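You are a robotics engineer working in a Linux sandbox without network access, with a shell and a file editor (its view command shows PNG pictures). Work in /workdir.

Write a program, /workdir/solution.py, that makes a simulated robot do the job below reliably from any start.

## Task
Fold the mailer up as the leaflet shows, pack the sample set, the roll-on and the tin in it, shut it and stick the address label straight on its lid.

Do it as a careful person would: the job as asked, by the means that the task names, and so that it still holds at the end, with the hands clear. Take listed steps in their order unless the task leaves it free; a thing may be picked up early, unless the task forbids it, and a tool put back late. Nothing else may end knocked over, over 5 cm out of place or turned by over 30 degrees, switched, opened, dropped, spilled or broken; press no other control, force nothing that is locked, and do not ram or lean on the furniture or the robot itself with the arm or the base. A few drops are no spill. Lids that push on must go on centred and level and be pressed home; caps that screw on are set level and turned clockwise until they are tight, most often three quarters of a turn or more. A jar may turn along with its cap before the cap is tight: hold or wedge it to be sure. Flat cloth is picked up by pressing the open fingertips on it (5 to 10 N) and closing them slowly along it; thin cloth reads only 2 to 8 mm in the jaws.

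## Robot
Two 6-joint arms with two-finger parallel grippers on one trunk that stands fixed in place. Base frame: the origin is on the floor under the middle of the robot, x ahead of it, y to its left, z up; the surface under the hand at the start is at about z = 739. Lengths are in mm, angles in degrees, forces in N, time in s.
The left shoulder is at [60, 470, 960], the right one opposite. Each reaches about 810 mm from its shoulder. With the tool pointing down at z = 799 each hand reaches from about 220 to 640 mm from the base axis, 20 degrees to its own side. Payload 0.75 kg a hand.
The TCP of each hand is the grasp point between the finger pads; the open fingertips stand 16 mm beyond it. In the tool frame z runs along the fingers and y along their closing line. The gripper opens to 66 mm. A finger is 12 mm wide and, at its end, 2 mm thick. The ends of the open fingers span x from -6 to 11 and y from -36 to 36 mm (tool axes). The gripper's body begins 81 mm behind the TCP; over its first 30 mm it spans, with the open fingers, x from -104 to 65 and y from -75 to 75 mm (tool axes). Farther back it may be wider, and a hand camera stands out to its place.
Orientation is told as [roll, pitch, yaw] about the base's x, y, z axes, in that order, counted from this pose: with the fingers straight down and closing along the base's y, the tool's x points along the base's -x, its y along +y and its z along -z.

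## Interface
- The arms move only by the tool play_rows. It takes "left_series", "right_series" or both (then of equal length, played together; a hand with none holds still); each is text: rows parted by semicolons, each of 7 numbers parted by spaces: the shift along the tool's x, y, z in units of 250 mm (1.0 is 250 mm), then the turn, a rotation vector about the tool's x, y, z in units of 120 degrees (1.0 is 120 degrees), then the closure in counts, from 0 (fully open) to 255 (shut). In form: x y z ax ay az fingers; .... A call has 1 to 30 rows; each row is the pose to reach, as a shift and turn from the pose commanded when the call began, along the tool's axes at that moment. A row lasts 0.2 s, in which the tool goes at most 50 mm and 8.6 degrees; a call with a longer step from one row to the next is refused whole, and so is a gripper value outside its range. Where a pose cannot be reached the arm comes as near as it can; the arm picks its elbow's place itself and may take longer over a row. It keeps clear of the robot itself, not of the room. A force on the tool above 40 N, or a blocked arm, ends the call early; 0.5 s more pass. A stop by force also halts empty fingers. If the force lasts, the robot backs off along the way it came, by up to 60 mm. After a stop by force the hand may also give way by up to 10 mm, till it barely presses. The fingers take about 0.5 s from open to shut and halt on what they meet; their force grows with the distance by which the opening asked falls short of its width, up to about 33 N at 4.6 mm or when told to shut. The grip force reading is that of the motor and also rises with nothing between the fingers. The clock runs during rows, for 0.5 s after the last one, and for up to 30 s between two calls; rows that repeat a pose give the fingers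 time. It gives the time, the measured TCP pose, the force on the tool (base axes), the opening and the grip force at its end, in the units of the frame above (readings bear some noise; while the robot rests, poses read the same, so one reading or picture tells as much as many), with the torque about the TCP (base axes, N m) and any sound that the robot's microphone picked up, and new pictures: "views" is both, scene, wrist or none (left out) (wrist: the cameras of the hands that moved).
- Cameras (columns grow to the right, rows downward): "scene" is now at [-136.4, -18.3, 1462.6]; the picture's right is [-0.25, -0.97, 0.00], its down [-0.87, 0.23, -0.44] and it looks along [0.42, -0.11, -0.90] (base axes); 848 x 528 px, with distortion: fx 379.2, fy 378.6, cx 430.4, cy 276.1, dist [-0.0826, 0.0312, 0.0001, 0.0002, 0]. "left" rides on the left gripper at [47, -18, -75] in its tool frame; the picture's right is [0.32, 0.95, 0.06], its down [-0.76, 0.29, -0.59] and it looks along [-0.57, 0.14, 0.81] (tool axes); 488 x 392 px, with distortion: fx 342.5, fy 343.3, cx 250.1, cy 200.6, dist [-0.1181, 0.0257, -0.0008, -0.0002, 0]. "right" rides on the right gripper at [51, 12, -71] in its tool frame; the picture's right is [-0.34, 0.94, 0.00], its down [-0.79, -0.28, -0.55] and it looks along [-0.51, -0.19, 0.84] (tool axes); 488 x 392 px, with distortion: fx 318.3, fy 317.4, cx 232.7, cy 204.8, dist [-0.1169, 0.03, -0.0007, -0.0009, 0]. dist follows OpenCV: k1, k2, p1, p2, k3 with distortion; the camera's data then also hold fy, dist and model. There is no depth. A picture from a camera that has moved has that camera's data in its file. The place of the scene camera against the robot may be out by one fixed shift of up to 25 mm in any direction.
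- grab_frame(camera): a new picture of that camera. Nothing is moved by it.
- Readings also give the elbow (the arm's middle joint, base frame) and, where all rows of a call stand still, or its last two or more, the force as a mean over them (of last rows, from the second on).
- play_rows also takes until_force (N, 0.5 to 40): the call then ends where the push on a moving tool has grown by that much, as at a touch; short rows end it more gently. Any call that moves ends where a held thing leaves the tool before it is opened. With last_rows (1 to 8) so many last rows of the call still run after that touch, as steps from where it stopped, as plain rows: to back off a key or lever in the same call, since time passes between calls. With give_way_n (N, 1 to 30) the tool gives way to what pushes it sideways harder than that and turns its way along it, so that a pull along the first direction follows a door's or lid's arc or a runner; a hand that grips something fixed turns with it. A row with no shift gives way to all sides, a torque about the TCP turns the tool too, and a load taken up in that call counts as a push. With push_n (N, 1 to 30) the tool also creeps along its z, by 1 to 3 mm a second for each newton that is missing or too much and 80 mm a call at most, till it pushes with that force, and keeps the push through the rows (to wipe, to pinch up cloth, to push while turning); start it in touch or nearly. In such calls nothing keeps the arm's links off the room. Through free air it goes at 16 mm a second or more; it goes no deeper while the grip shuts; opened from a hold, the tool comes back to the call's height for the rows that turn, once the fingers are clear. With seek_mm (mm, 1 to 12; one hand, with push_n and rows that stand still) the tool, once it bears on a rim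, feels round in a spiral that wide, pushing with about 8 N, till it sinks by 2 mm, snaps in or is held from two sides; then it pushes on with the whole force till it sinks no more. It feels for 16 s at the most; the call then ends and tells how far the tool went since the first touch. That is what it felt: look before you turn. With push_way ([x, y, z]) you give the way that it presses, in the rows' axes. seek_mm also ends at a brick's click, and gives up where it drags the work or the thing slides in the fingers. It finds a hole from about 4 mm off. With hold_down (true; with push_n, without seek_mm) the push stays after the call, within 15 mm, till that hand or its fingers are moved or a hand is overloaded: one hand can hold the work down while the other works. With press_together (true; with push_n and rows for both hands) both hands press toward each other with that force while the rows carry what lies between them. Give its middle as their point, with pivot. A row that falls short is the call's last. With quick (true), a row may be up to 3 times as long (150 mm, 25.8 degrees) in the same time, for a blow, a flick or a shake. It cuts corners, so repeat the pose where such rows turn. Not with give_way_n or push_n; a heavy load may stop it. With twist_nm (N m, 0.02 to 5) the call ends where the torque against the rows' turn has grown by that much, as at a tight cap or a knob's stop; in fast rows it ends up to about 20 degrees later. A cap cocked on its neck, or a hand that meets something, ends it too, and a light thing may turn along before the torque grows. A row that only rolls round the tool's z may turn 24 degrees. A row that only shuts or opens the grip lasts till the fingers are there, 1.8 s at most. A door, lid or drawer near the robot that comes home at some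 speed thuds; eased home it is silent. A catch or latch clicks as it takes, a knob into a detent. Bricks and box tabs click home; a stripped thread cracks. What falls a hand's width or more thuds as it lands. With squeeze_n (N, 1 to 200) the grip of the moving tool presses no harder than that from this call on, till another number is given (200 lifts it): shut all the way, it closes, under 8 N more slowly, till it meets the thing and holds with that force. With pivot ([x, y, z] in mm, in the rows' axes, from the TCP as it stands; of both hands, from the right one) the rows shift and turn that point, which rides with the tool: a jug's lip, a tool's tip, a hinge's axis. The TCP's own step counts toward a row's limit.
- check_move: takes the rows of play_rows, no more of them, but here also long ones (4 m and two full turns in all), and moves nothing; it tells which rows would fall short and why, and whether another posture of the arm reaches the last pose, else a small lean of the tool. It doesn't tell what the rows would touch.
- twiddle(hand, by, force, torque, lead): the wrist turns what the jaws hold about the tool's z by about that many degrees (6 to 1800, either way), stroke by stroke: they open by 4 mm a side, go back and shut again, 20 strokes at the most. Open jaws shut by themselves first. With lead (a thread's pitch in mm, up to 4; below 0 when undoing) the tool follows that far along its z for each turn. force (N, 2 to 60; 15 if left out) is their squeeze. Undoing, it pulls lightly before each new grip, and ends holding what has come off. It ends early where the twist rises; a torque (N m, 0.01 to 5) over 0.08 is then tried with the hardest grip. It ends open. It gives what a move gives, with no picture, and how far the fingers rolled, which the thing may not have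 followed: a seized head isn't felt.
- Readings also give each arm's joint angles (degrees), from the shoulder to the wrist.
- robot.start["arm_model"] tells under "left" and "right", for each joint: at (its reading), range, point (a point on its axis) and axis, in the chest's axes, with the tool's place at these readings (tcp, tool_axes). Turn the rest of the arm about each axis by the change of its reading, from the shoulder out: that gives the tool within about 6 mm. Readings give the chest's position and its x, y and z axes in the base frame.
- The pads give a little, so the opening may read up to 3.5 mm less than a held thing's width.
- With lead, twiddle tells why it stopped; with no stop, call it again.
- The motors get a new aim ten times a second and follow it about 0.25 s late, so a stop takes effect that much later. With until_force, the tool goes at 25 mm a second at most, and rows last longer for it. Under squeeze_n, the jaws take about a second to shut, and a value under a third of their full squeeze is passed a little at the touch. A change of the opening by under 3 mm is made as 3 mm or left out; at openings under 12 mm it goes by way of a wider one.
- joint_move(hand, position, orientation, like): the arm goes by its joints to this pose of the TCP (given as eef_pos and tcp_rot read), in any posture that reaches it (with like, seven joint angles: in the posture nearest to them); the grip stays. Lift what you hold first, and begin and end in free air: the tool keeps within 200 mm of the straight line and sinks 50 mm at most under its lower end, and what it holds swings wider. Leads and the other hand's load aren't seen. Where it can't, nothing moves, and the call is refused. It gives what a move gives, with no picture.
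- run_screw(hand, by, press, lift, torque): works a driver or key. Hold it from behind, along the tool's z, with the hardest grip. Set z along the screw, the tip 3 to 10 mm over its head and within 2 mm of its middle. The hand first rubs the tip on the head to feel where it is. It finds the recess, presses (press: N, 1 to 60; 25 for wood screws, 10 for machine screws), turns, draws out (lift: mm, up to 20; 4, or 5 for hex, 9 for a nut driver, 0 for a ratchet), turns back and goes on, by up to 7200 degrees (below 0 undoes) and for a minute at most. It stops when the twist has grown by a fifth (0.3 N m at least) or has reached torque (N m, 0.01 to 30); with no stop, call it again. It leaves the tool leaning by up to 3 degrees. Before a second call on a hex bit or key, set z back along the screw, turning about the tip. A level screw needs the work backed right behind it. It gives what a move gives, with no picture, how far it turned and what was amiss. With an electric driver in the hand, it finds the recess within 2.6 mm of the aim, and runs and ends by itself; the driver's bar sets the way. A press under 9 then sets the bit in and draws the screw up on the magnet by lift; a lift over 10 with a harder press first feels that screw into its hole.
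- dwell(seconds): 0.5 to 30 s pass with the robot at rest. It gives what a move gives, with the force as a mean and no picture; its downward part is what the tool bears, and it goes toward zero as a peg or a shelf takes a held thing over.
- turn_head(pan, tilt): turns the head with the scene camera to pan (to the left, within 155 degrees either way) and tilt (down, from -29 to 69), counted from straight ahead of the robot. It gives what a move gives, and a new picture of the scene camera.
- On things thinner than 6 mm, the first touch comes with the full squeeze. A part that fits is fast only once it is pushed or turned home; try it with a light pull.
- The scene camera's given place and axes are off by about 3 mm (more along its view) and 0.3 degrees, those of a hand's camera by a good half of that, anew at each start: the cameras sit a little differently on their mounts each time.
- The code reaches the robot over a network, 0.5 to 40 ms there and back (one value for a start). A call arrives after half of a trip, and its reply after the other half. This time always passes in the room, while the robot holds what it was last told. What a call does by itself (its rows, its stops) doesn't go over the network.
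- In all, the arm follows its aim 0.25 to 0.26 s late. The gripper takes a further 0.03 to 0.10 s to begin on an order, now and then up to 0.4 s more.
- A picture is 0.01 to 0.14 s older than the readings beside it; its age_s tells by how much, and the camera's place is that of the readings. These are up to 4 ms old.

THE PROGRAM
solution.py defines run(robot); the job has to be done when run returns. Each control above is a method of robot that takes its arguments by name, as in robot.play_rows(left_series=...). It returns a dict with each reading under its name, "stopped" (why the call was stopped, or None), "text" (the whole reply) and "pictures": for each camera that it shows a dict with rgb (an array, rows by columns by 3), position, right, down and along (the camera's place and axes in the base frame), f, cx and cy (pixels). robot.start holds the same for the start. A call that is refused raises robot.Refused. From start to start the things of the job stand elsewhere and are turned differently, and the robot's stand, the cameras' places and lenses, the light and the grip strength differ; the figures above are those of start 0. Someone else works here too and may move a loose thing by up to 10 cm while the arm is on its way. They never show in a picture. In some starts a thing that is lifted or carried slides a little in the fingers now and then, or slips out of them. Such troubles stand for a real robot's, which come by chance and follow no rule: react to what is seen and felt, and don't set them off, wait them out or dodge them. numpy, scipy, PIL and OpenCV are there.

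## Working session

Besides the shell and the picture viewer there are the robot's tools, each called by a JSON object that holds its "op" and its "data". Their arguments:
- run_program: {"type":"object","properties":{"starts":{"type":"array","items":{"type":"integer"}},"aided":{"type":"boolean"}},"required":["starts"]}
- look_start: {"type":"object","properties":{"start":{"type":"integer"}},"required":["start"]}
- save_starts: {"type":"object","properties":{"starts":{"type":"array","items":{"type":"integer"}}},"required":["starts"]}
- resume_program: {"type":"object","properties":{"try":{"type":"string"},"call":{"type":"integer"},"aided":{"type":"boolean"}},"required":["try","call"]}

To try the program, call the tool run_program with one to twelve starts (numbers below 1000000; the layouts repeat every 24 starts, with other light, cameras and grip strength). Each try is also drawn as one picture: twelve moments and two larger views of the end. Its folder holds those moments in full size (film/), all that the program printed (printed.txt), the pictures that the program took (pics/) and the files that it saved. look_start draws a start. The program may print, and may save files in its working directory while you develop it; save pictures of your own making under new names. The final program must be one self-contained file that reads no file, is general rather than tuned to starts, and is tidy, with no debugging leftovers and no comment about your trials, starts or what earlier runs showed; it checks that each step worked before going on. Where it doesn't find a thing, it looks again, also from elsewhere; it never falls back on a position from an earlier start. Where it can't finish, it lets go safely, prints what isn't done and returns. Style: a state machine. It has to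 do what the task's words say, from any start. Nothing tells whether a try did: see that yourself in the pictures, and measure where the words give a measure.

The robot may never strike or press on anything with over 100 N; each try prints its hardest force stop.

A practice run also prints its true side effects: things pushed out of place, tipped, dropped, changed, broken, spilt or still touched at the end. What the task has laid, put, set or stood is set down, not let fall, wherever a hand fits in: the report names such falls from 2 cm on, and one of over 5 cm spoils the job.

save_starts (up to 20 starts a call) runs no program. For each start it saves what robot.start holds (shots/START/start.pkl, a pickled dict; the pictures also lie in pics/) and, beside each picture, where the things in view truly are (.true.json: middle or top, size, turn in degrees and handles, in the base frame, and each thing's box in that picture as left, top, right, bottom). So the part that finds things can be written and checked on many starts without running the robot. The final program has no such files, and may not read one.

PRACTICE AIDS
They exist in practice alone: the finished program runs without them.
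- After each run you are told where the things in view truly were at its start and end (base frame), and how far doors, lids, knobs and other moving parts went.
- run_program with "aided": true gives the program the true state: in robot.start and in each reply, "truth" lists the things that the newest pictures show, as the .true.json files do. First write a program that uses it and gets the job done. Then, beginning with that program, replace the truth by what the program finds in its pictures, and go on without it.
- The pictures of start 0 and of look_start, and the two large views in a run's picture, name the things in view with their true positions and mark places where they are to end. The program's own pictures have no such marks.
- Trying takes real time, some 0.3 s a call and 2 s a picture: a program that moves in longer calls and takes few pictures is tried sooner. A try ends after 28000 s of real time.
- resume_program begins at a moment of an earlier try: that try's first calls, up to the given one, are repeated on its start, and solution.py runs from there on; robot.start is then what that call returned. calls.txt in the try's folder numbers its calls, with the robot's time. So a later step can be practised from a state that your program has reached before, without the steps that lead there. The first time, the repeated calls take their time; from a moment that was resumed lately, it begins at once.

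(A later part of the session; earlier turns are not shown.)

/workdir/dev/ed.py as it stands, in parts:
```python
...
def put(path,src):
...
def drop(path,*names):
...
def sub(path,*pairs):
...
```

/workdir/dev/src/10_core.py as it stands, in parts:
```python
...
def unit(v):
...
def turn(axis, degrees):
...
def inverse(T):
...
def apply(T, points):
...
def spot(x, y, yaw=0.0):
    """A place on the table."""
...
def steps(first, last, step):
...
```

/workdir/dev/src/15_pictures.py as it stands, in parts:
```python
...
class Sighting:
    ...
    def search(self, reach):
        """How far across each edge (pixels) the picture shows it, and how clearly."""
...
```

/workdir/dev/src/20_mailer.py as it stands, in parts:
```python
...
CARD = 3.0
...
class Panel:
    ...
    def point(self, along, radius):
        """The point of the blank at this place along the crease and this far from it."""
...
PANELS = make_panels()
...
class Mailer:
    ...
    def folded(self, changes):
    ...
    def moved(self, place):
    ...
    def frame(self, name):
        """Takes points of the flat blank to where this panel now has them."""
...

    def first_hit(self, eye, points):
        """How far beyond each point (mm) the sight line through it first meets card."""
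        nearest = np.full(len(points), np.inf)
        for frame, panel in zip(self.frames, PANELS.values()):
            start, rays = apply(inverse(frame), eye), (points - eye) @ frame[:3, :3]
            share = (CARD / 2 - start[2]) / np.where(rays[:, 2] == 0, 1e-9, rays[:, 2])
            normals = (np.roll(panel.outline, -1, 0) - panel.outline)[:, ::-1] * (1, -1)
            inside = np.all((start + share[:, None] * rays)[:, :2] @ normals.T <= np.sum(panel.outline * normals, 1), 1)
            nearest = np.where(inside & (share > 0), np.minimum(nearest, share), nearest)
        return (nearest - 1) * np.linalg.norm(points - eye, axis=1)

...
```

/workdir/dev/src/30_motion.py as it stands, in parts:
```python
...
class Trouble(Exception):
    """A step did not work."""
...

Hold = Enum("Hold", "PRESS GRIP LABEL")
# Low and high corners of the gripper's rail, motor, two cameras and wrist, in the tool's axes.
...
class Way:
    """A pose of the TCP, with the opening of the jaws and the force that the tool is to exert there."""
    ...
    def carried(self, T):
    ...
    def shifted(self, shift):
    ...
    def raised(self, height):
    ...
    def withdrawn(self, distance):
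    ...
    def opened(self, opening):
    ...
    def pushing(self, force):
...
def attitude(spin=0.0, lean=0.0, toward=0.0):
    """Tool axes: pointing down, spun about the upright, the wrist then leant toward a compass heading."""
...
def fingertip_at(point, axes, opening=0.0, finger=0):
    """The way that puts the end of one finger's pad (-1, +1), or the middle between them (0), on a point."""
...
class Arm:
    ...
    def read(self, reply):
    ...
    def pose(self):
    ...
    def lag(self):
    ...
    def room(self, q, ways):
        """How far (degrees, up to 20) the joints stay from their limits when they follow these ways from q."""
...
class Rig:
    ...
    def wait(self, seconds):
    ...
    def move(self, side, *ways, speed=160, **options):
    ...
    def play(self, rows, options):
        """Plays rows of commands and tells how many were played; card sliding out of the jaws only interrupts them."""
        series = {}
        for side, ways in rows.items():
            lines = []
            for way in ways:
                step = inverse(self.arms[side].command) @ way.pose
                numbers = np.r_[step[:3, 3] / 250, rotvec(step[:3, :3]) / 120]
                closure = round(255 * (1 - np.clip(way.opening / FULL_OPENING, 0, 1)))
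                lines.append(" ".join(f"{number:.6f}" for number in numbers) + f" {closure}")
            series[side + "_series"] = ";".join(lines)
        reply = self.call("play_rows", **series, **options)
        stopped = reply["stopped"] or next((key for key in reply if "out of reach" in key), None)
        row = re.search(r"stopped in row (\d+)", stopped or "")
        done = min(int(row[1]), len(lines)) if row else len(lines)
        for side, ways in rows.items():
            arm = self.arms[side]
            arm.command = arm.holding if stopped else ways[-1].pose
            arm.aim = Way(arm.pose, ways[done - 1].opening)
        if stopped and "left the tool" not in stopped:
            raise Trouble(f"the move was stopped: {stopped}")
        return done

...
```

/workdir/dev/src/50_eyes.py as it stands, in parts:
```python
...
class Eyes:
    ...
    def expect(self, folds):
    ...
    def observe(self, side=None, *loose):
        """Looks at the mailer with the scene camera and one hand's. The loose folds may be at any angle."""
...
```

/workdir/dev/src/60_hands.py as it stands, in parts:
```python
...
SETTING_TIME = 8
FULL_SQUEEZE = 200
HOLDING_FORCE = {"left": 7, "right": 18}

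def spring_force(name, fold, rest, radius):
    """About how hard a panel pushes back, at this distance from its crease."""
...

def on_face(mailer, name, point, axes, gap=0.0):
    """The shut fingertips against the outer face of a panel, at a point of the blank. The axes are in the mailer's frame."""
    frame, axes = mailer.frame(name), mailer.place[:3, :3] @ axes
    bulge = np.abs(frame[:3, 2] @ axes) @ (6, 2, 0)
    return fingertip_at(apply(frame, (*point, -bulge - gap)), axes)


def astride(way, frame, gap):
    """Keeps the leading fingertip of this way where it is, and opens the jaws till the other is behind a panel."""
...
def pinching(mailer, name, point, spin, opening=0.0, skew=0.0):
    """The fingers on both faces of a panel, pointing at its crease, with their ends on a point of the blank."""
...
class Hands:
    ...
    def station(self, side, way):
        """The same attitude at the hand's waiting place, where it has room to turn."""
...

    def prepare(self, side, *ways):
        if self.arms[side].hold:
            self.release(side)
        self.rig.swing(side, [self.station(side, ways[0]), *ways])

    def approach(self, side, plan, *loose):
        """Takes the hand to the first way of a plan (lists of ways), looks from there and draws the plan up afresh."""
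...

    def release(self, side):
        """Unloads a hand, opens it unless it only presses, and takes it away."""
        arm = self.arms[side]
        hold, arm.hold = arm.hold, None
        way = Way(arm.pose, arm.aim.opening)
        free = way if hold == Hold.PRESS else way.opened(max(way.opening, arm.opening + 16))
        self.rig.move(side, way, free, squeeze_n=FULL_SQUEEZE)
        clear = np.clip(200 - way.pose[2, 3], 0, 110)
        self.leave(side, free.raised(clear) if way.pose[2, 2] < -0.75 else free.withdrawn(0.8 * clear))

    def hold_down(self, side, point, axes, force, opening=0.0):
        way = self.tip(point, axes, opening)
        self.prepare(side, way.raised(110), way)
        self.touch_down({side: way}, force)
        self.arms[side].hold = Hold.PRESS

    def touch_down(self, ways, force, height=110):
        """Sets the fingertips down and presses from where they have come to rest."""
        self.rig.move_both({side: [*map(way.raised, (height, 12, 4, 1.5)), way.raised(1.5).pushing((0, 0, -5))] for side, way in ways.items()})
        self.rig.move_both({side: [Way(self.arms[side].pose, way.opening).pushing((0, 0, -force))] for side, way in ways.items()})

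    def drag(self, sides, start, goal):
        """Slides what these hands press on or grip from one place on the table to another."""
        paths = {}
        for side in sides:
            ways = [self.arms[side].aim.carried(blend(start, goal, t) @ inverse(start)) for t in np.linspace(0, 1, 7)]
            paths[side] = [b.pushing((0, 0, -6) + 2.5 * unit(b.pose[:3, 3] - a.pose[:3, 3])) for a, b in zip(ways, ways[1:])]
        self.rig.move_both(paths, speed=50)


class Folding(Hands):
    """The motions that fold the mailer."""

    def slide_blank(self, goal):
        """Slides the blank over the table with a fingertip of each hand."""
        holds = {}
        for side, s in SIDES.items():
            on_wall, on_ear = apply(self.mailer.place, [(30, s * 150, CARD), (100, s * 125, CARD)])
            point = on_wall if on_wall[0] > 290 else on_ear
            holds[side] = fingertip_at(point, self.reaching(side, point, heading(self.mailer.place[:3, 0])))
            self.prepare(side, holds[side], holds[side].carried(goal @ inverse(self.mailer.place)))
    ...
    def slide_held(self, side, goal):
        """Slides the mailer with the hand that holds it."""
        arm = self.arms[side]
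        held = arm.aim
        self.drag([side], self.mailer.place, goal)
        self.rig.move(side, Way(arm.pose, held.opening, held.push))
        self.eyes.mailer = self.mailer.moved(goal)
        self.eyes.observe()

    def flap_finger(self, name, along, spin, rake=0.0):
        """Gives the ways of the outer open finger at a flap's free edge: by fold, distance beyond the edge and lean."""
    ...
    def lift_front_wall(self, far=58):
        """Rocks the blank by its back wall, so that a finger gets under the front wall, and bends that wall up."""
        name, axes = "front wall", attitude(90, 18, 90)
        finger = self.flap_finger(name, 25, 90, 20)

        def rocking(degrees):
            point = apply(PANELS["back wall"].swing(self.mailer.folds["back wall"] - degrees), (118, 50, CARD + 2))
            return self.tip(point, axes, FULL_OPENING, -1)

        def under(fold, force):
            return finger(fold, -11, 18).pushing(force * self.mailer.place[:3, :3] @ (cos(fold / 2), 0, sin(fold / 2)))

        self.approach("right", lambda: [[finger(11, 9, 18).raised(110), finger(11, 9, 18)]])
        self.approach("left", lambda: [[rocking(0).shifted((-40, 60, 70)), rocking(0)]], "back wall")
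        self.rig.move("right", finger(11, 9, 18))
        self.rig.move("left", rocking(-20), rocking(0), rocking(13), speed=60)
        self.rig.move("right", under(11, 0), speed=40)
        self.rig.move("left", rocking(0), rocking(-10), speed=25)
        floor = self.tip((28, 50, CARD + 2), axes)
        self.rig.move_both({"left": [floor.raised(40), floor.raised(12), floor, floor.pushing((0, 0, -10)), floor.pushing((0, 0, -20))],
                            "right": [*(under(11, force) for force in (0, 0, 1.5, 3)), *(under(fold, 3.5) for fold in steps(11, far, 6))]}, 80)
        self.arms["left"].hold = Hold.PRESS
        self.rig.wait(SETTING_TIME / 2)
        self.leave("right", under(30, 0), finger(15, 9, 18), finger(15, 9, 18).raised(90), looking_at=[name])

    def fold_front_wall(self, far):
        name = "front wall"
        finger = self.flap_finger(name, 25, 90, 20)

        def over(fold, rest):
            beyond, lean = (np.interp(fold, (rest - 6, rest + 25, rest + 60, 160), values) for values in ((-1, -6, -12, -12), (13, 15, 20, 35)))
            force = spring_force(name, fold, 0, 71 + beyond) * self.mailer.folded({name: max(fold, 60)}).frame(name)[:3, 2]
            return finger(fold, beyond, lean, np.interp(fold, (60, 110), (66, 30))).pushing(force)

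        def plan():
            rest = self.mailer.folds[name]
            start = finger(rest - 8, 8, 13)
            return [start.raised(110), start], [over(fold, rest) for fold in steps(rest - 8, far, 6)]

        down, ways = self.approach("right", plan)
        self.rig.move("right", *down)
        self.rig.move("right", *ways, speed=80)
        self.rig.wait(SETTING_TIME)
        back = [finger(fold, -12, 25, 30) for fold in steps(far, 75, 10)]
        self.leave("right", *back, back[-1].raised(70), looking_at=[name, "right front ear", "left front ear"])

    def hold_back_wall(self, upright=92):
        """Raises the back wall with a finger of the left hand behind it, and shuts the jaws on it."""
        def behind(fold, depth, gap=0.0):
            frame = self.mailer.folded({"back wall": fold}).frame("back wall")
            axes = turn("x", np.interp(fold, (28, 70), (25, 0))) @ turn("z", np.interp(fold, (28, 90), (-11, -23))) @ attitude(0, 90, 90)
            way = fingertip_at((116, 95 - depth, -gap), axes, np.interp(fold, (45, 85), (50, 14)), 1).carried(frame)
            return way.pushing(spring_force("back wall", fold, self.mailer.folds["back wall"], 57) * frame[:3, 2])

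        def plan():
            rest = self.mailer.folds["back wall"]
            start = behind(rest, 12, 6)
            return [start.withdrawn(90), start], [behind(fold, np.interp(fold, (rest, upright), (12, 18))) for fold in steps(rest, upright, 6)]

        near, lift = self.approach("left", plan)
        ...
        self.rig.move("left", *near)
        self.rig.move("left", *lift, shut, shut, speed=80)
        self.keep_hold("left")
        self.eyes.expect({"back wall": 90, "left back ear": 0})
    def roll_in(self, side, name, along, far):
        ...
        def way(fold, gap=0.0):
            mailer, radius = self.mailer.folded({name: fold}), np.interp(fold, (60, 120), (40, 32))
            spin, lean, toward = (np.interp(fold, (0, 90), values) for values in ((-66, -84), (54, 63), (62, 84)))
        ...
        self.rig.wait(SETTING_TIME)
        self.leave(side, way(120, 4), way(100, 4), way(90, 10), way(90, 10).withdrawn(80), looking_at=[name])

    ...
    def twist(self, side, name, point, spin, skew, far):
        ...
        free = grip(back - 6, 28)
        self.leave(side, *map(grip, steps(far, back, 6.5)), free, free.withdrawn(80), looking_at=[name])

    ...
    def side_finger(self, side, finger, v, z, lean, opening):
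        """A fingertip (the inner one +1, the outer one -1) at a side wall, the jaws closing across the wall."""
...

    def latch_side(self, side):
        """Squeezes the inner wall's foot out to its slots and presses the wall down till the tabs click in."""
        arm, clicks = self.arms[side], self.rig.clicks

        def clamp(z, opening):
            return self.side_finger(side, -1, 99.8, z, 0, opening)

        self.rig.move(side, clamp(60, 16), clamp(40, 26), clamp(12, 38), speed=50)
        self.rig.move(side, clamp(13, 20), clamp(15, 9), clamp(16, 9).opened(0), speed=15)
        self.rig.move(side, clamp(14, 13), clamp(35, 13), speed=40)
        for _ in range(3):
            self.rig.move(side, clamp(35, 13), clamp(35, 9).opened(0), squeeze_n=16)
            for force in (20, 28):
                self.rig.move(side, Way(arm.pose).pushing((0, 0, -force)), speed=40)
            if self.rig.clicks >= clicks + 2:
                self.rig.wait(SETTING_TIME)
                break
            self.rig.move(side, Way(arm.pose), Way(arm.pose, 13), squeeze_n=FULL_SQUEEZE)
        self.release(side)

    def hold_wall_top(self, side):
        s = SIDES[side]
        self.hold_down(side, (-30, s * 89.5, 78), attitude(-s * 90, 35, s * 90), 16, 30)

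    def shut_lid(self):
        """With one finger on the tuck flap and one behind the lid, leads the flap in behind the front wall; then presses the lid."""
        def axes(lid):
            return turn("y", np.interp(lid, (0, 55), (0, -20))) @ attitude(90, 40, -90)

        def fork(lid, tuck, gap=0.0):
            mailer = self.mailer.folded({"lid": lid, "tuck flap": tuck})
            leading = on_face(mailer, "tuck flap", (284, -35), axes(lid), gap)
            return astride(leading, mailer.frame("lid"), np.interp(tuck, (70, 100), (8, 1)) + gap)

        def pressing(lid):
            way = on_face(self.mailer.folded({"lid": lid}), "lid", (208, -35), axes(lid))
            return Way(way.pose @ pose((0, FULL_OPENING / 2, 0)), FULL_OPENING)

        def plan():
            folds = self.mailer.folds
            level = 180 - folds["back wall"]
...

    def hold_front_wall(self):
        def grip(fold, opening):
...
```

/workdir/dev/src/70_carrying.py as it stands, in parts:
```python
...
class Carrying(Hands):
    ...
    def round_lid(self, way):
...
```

View /workdir/pics/m.png

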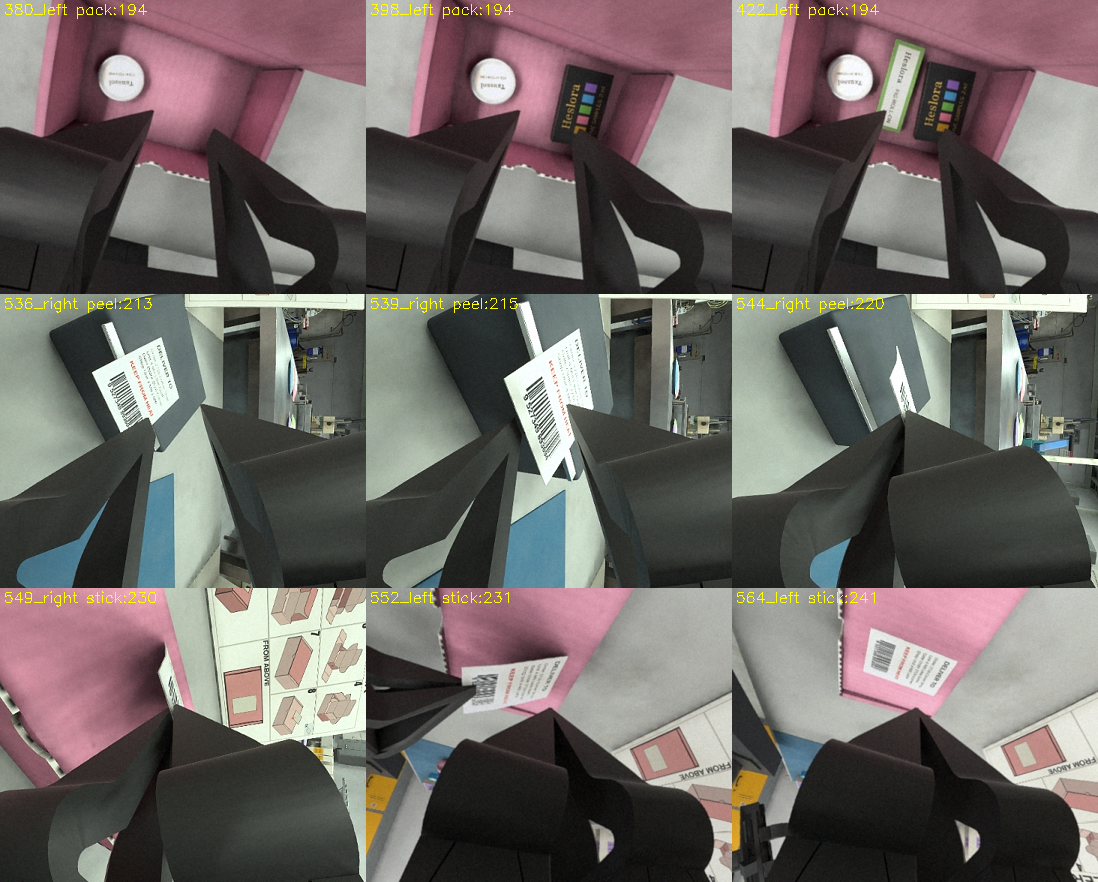

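```bash
cd /workdir/dev; cat > e_.py <<'E'
from ed import *
sub('30_motion.py','Hold = Enum("Hold", "PRESS GRIP LABEL")','Hold = Enum("Hold", "PRESS FRONT_WALL BACK_WALL GOODS LABEL")',
'''        if stopped and "left the tool" not in stopped:''','''        if stopped and ("left the tool" not in stopped or any(self.arms[side].hold == Hold.GOODS for side in rows)):''')
sub('60_hands.py','HOLDING_FORCE = {"left": 7, "right": 18}','HOLDING_FORCE = {Hold.BACK_WALL: 11, Hold.FRONT_WALL: 18}')
drop('60_hands.py','hold_front_wall','keep_hold')
put('60_hands.py','''
    def release(self, side):
        """Unloads a hand, opens it unless it only presses, and takes it away."""
        arm = self.arms[side]
        hold, arm.hold = arm.hold, None
        way = Way(arm.pose, arm.aim.opening)
        if gap(way.pose, self.station(side, way).pose)[0] < 30:
            return
        free = way if hold == Hold.PRESS else way.opened(max(way.opening, arm.opening + 16))
        self.rig.move(side, way, free, squeeze_n=FULL_SQUEEZE)
        clear = np.clip(200 - way.pose[2, 3], 0, 110)
        away = free.raised(clear) if way.pose[2, 2] < -0.75 else free.withdrawn(0.8 * clear)
        self.leave(side, away, self.round_lid(side, away))

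    def crank_back_ear(self, far=50):
        """Lifts the flat left back ear off the table by friction on its free edge, so that it keeps a slight fold."""
        name = "left back ear"
        finger, arm = self.flap_finger(name, 76, 0), self.arms["left"]

        def inward(fold):
            return unit(finger(fold, 0).pose[:3, 3] - finger(fold, 1).pose[:3, 3])

        self.approach("left", lambda: [[finger(0, 8).raised(110), finger(0, 8)]])
        self.rig.move("left", *map(finger(0, 8).raised, (60, 10, 3)), finger(0, 8).raised(1).pushing((0, 0, -4)))
        table = 1 + arm.lag[2]
        against = finger(0, -4).raised(table)
        self.rig.move("left", finger(0, 8).raised(table), against, against, against.pushing(3 * inward(0)), speed=15)
        shift = arm.pose[:3, 3] - finger(0, 0).pose[:3, 3]
        self.rig.move("left", *(finger(fold, 0).shifted(shift).pushing(10 * inward(fold)) for fold in (0, 0, *steps(0, far, 9))), speed=100)
        self.rig.move("left", finger(far, 12), finger(25, 14), speed=100)
        self.leave("left", arm.aim.raised(80), looking_at={name: 18})

    def lift_back_wall(self, far=80):
        """Slips a finger under the cranked left back ear, pinches the ear and lifts the back wall by it."""
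        wall, ear = "back wall", "left back ear"
        finger = self.flap_finger(ear, 102, 0, 8)

        def grip(fold, bend, lifting):
            mailer = self.mailer.folded({wall: fold, ear: bend})
            force = lifting * spring_force(wall, fold, 0, 90) * mailer.frame(wall)[:3, 2]
            return pinching(mailer, ear, (106, 122), 0, 0, -22).pushing(force)

        def plan():
            rest = self.mailer.folds[wall] * (self.mailer.folds[wall] > 4)
            swing = self.mailer.place @ PANELS[wall].swing(rest) @ inverse(self.mailer.place)
            under = [finger(fold, beyond, 40).carried(swing) for fold, beyond in ((8, 14), (5, 6), (5, -7), (17, -14), (32, -22), (48, -28))]
            return ([under[0].raised(90), *under], [grip(fold, 51 - (fold - rest) / 3, True) for fold in steps(rest, far, 6)],
                    [grip(fold, 28, False) for fold in steps(far - 6, far - 38, 10)])

        under, lift, lower = self.approach("left", plan)
        self.rig.move("left", *under[:2])
        self.rig.move("left", *under[1:], lift[0].opened(8), lift[0], speed=50)
        self.rig.move("left", *lift, speed=80)
        self.rig.wait(SETTING_TIME)
        self.rig.move("left", *lower, lower[-1].opened(20), speed=80)
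        self.leave("left", lower[-1].opened(20).withdrawn(70), looking_at={wall: set_after(far), ear: 27})

    def leave(self, side, *ways, looking_at=None):
        """Follows these ways, looks how the folds that are named (with the angles hoped for) stand, and goes to the station."""
        if looking_at:
            self.rig.move(side, *ways)
            self.eyes.expect(looking_at)
            self.eyes.observe(side, *looking_at)
            ways = ways[-1:]
        self.rig.move(side, *ways, self.station(side, ways[-1]))

    def raise_side(self, side, tilt=5):
        """The other hand tilts the mailer, so that a finger gets under this side wall and bends it up and over."""
        holder, outer, inner = self.arms[OTHER[side]], side + " outer wall", side + " inner wall"

        def finger(v, z, lean=35):
            return self.side_finger(side, -1, v, z, lean, FULL_OPENING)

        def under(fold, gap=0.0):
            """From 90 degrees on, the outer wall stands and the rest bends over its top."""
            v, z = 71 * vec(cos(min(fold, 90)), sin(min(fold, 90))) + 58 * vec(cos(fold), sin(fold)) + (98.3, 1.5)
            return finger(v + (1.5 + gap) * sin(fold), z - (1.5 + gap) * cos(fold))

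        self.approach(side, lambda: [[finger(260, 120, 25), finger(260, 8, 25), under(90), under(185)]])
        level, edge = holder.aim, self.mailer.place @ spot(0, -SIDES[side] * 99)
        self.rig.move(side, finger(260, 8, 25))
        self.rig.move(holder.side, level.carried(edge @ pose(axes=turn("x", SIDES[side] * tilt)) @ inverse(edge)).pushing((0, 0, -2)), speed=10)
        self.rig.move(side, finger(241, 6, 27), finger(235, 25, 30), speed=50)
        self.rig.move(holder.side, level, speed=10)
        self.rig.move(side, *map(under, steps(22, 185, 12)), speed=90)
        self.rig.wait(SETTING_TIME)
        self.rig.move(side, *map(under, steps(175, 130, 15)), finger(125, 122), finger(170, 105), finger(215, 125))
        self.eyes.expect({outer: set_after(90), side + " wall top": 0, inner: set_after(90)})
        self.eyes.observe(side, outer, inner, outer)

    def roll_side(self, side, goal, steep=69):
        """Rolls a raised side wall up over the ears, creases its top and rolls on; half way, the mailer is slid to the goal."""
        def riding(lean, share=1.0):
            depth, slack, inward = (np.interp(lean, (0, steep), values) for values in ((20, 7), (0, 3.5), (0, 9)))
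            way = self.side_finger(side, 1, 90.5 - depth * sin(lean), 74 - depth * cos(lean), lean, (9.3 + slack + depth * sin(lean)) / cos(lean))
            return way.pushing(share * self.mailer.place[:3, :3] @ (0, -SIDES[side] * inward, -np.interp(lean, (0, 50), (8, 21))))

        up = [self.side_finger(side, 1, *key) for key in
              ((225, 140, 42, 0), (225, 36, 42, 0), (180, 40, 42, 0), (163, 62, 50, 15), (135, 83, 60, 35), (100, 92, 68, 55), (86, 86, steep, 58))]
        if self.arms[side].room(self.arms[side].q, [self.arms[side].aim, *up, riding(0)]) < 1:
            self.prepare(side, *up, riding(0))
        self.rig.move(side, *up[:2])
        self.rig.move(side, *up[1:], *(riding(steep, share) for share in steps(0, 1, 0.125)), speed=70)
        self.rig.wait(SETTING_TIME)
        self.rig.move(side, *map(riding, steps(steep, 35, 9)), riding(35, 0.4), speed=70)
        if gap(self.mailer.place, goal)[0] > 20:
            self.drag(SIDES, self.mailer.place, goal)
            self.bear_down(OTHER[side])
            self.eyes.mailer = self.mailer.moved(goal)
        self.rig.move(side, *map(riding, steps(35, 0, 9)), speed=70)
        self.eyes.expect({f"{side} {name}": 90 for name in ("outer wall", "wall top", "front ear", "back ear")} | {side + " inner wall": 65})
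        self.eyes.observe()
''')
s=open('src/60_hands.py').read()
import re
m=re.search(r'(?ms)^    def crank_back_ear.*',s); new=m.group(0); s=s[:m.start()].rstrip()+'\n'
s=re.sub(r'(?ms)^    def crank\(.*?(?=^    def lift_back_wall)',lambda m:new+'\n',s)
s=re.sub(r'(?ms)^    def hold_back_wall\(.*?(?=^    def roll_in)',lambda m:'''    def behind_back_wall(self, fold, gap=0.0):
        """The left hand's jaws round the back wall's edge, with the rear finger on the wall."""
        axes = turn("x", np.interp(fold, (28, 70), (25, 0))) @ turn("z", np.interp(fold, (28, 90), (-11, -18))) @ attitude(0, 90, 90)
        along, depth, opening = (np.interp(fold, (45, 85), values) for values in ((116, 121), (12, 28), (50, 14)))
        return fingertip_at((along, 95 - depth, -gap), axes, opening, 1).carried(self.mailer.folded({"back wall": fold}).frame("back wall"))

    def hold_back_wall(self, upright=92):
        """Raises the back wall with a finger of the left hand behind it, and shuts the jaws on it."""
        def plan():
            rest = self.mailer.folds["back wall"]
            start, folds = self.behind_back_wall(rest, 6), steps(rest, upright, 6)
            return [start.withdrawn(90), start], [way.pushing(-spring_force("back wall", fold, rest, 57) * way.pose[:3, 1])
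                                                  for fold, way in zip(folds, map(self.behind_back_wall, folds))]

        near, lift = self.approach("left", plan, "back wall")
        shut = Way(lift[-1].pose @ pose((0, (lift[-1].opening - CARD) / 2, 0)), 0, lift[-1].push)
        self.rig.move("left", *near)
        self.rig.move("left", *lift, shut, shut, speed=80)
        self.arms["left"].hold = Hold.BACK_WALL
        self.bear_down("left")
        self.eyes.expect({"back wall": 90, "left back ear": 4})

    def release_back_wall(self):
        """Lowers the back wall, which nothing else holds up yet, till it rests."""
        rest = self.behind_back_wall(set_after(90), 8)
        self.arms["left"].hold = None
        self.rig.move("left", *map(self.behind_back_wall, steps(90, set_after(90), 6)), rest, speed=80)
        self.leave("left", rest.withdrawn(90), looking_at={"back wall": set_after(90)})

    def hold_front_wall(self):
        def grip(fold, opening):
            return pinching(self.mailer.folded({"front wall": fold}), "front wall", (-104, -50), 90, opening, 22)

        def plan():
            near = grip(self.mailer.folds["front wall"], 26)
            return [near.withdrawn(90), near], [grip(89, 12), grip(89, 0), grip(89, 0)]

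        near, shut = self.approach("right", plan)
        self.rig.move("right", *near, *shut)
        self.arms["right"].hold = Hold.FRONT_WALL
        self.bear_down("right")

    def bear_down(self, side):
        """Presses the mailer on the table by the wall that this hand grips."""
        arm = self.arms[side]
        if arm.opening < CARD / 4:
            arm.hold = None
            raise Trouble(f"the {side} hand has no hold of the wall")
        self.rig.move(side, Way(arm.pose).pushing((0, 0, -HOLDING_FORCE[arm.hold])))

''',s)
open('src/60_hands.py','w').write(s)
sub('60_hands.py','''def on_face(''','''def set_after(fold):
    """About where a crease comes to rest after it has been held at this fold."""
    return 0.68 * (fold - 19)


def on_face(''',
'''    def prepare(self''','''    def round_lid(self, side, way):
        """Out to the side from a way, from where the station can be reached without meeting the upright lid."""
        s, (_, y, z) = SIDES[side], way.pose[:3, 3]
        return way.shifted((0, s * max(0, 270 - s * (y - np.clip(self.mailer.place[1, 3], -60, 60))), max(0, 130 - z)))

    def prepare(self''',
'''        arm = self.arms[side]
        held = arm.aim
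        self.drag([side], self.mailer.place, goal)
        self.rig.move(side, Way(arm.pose, held.opening, held.push))
''','''        self.drag([side], self.mailer.place, goal)
        self.bear_down(side)
''',
'''finger(15, 9, 18).raised(90), looking_at=[name])''','''finger(15, 9, 18).raised(90), looking_at={name: set_after(far)})''',
'''looking_at=[name, "right front ear", "left front ear"])''','''looking_at={name: set_after(far - 5), "right front ear": -11, "left front ear": -11})''',
'''way(90, 10).withdrawn(80), looking_at=[name])''','''way(90, 10).withdrawn(80), looking_at={name: set_after(far - 4)})''',
'''free.withdrawn(80), looking_at=[name])''','''free.withdrawn(80), looking_at={name: set_after(far - 4)})''',
'''np.interp(fold, (60, 120), (40, 32))''','''np.interp(fold, (20, 60, 120), (44, 40, 32))''')
put('60_hands.py','''
    def latch_side(self, side):
        """Squeezes the inner wall's foot out to its slots and presses the wall down till the tabs click in."""
        arm, clicks = self.arms[side], self.rig.clicks

        def clamp(z, opening):
            return self.side_finger(side, -1, 99.8, z, 0, opening)

        self.rig.move(side, clamp(60, 22), clamp(40, 30), clamp(12, 38), speed=50)
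        self.rig.move(side, clamp(13, 20), clamp(15, 9), clamp(16, 9).opened(0), speed=15)
        self.rig.wait(SETTING_TIME / 2)
        self.rig.move(side, clamp(15, 11).opened(16), clamp(35, 11).opened(16), speed=40)
        for squeeze in (15, 10, 7):
            self.rig.move(side, clamp(35, 11).opened(16), clamp(35, 9).opened(0), squeeze_n=squeeze)
            for force in (20, 28):
                self.rig.move(side, Way(arm.pose).pushing((0, 0, -force)), speed=40)
            if self.rig.clicks > clicks:
                self.rig.wait(SETTING_TIME)
                break
            self.rig.move(side, Way(arm.pose), Way(arm.pose, 16), squeeze_n=FULL_SQUEEZE)
        self.rig.move(side, Way(arm.pose), Way(arm.pose, 26), squeeze_n=FULL_SQUEEZE)
        self.eyes.expect({side + " wall top": 84})
        above = arm.aim.raised(60)
        self.leave(side, above, above.shifted((-35, 0, 50)), looking_at={side + " outer wall": 90, side + " inner wall": 96})

    def shut_lid(self):
        """With one finger on the tuck flap and one behind the lid, leads the flap in behind the front wall; then presses the lid."""
        def axes(lid):
            return turn("y", np.interp(lid, (0, 55), (0, -20))) @ attitude(90, 40, -90)

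        def fork(lid, tuck, gap=0.0):
            mailer = self.mailer.folded({"lid": max(lid, self.mailer.folds["lid"]), "tuck flap": tuck})
            leading = on_face(mailer, "tuck flap", (284, -35), axes(mailer.folds["lid"]), gap)
            return astride(leading, mailer.frame("lid"), np.interp(tuck, (70, 100), (8, 1)) + gap)

        def pressing(lid):
            way = on_face(self.mailer.folded({"lid": lid}), "lid", (208, -35), axes(lid))
            return Way(way.pose @ pose((0, FULL_OPENING / 2, 0)), FULL_OPENING)

        def plan():
            lid, tuck, level = self.mailer.folds["lid"], self.mailer.folds["tuck flap"], 180 - self.mailer.folds["back wall"]
            press = [pressing(fold) for fold in steps(max(lid - 5, level - 22), level + 1, 5)]
            if tucked_in:
                return [press[0].raised(70), press[0]], press
            keys = np.array([(lid, tuck), (20, max(tuck, 85)), (40, 106), (level - 38, 112), (level - 24, 108)])
            above = fork(lid, tuck, 10)
            return ([above.withdrawn(60).shifted((0, -80, 0)), above.withdrawn(50), above],
                    [fork(*(a + (b - a) * t)) for a, b in zip(keys, keys[1:]) for t in (0.25, 0.5, 0.75, 1)] + press)

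        tucked_in = self.mailer.folds["lid"] > 64 and self.mailer.tucked_in()
        near, ways = self.approach("right", plan)
        self.rig.move("right", *near)
        self.rig.move("right", *ways, ways[-1].pushing((0, 0, -8 if tucked_in else -4)), speed=60)
        self.rig.wait(SETTING_TIME)
        self.eyes.expect({"tuck flap": 90, "left lid wing": 90, "right lid wing": 90})
        self.leave("right", ways[-1].raised(70), looking_at={"lid": 91, "tuck flap": 89})
''')
sub('20_mailer.py','''    def first_hit(''','''    def tucked_in(self):
        """Whether the tuck flap's edge is on the inner side of the front wall."""
        edge = apply(self.frame("tuck flap"), (*PANELS["tuck flap"].point(0, PANELS["tuck flap"].length), 0))
        return apply(inverse(self.frame("front wall")), edge)[2] > -2 * CARD

    def first_hit(''')
E
python3 e_.py; grep -n "round_lid" src/70_carrying.py | wc -l
```

```text
7
```

```bash
cd /workdir && wc -l dev/src/*.py
```

```text
  148 dev/src/10_core.py
  144 dev/src/15_pictures.py
  160 dev/src/20_mailer.py
  268 dev/src/30_motion.py
  238 dev/src/40_finding.py
  138 dev/src/50_eyes.py
  466 dev/src/60_hands.py
  245 dev/src/70_carrying.py
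  200 dev/src/80_job.py
 2007 total
```

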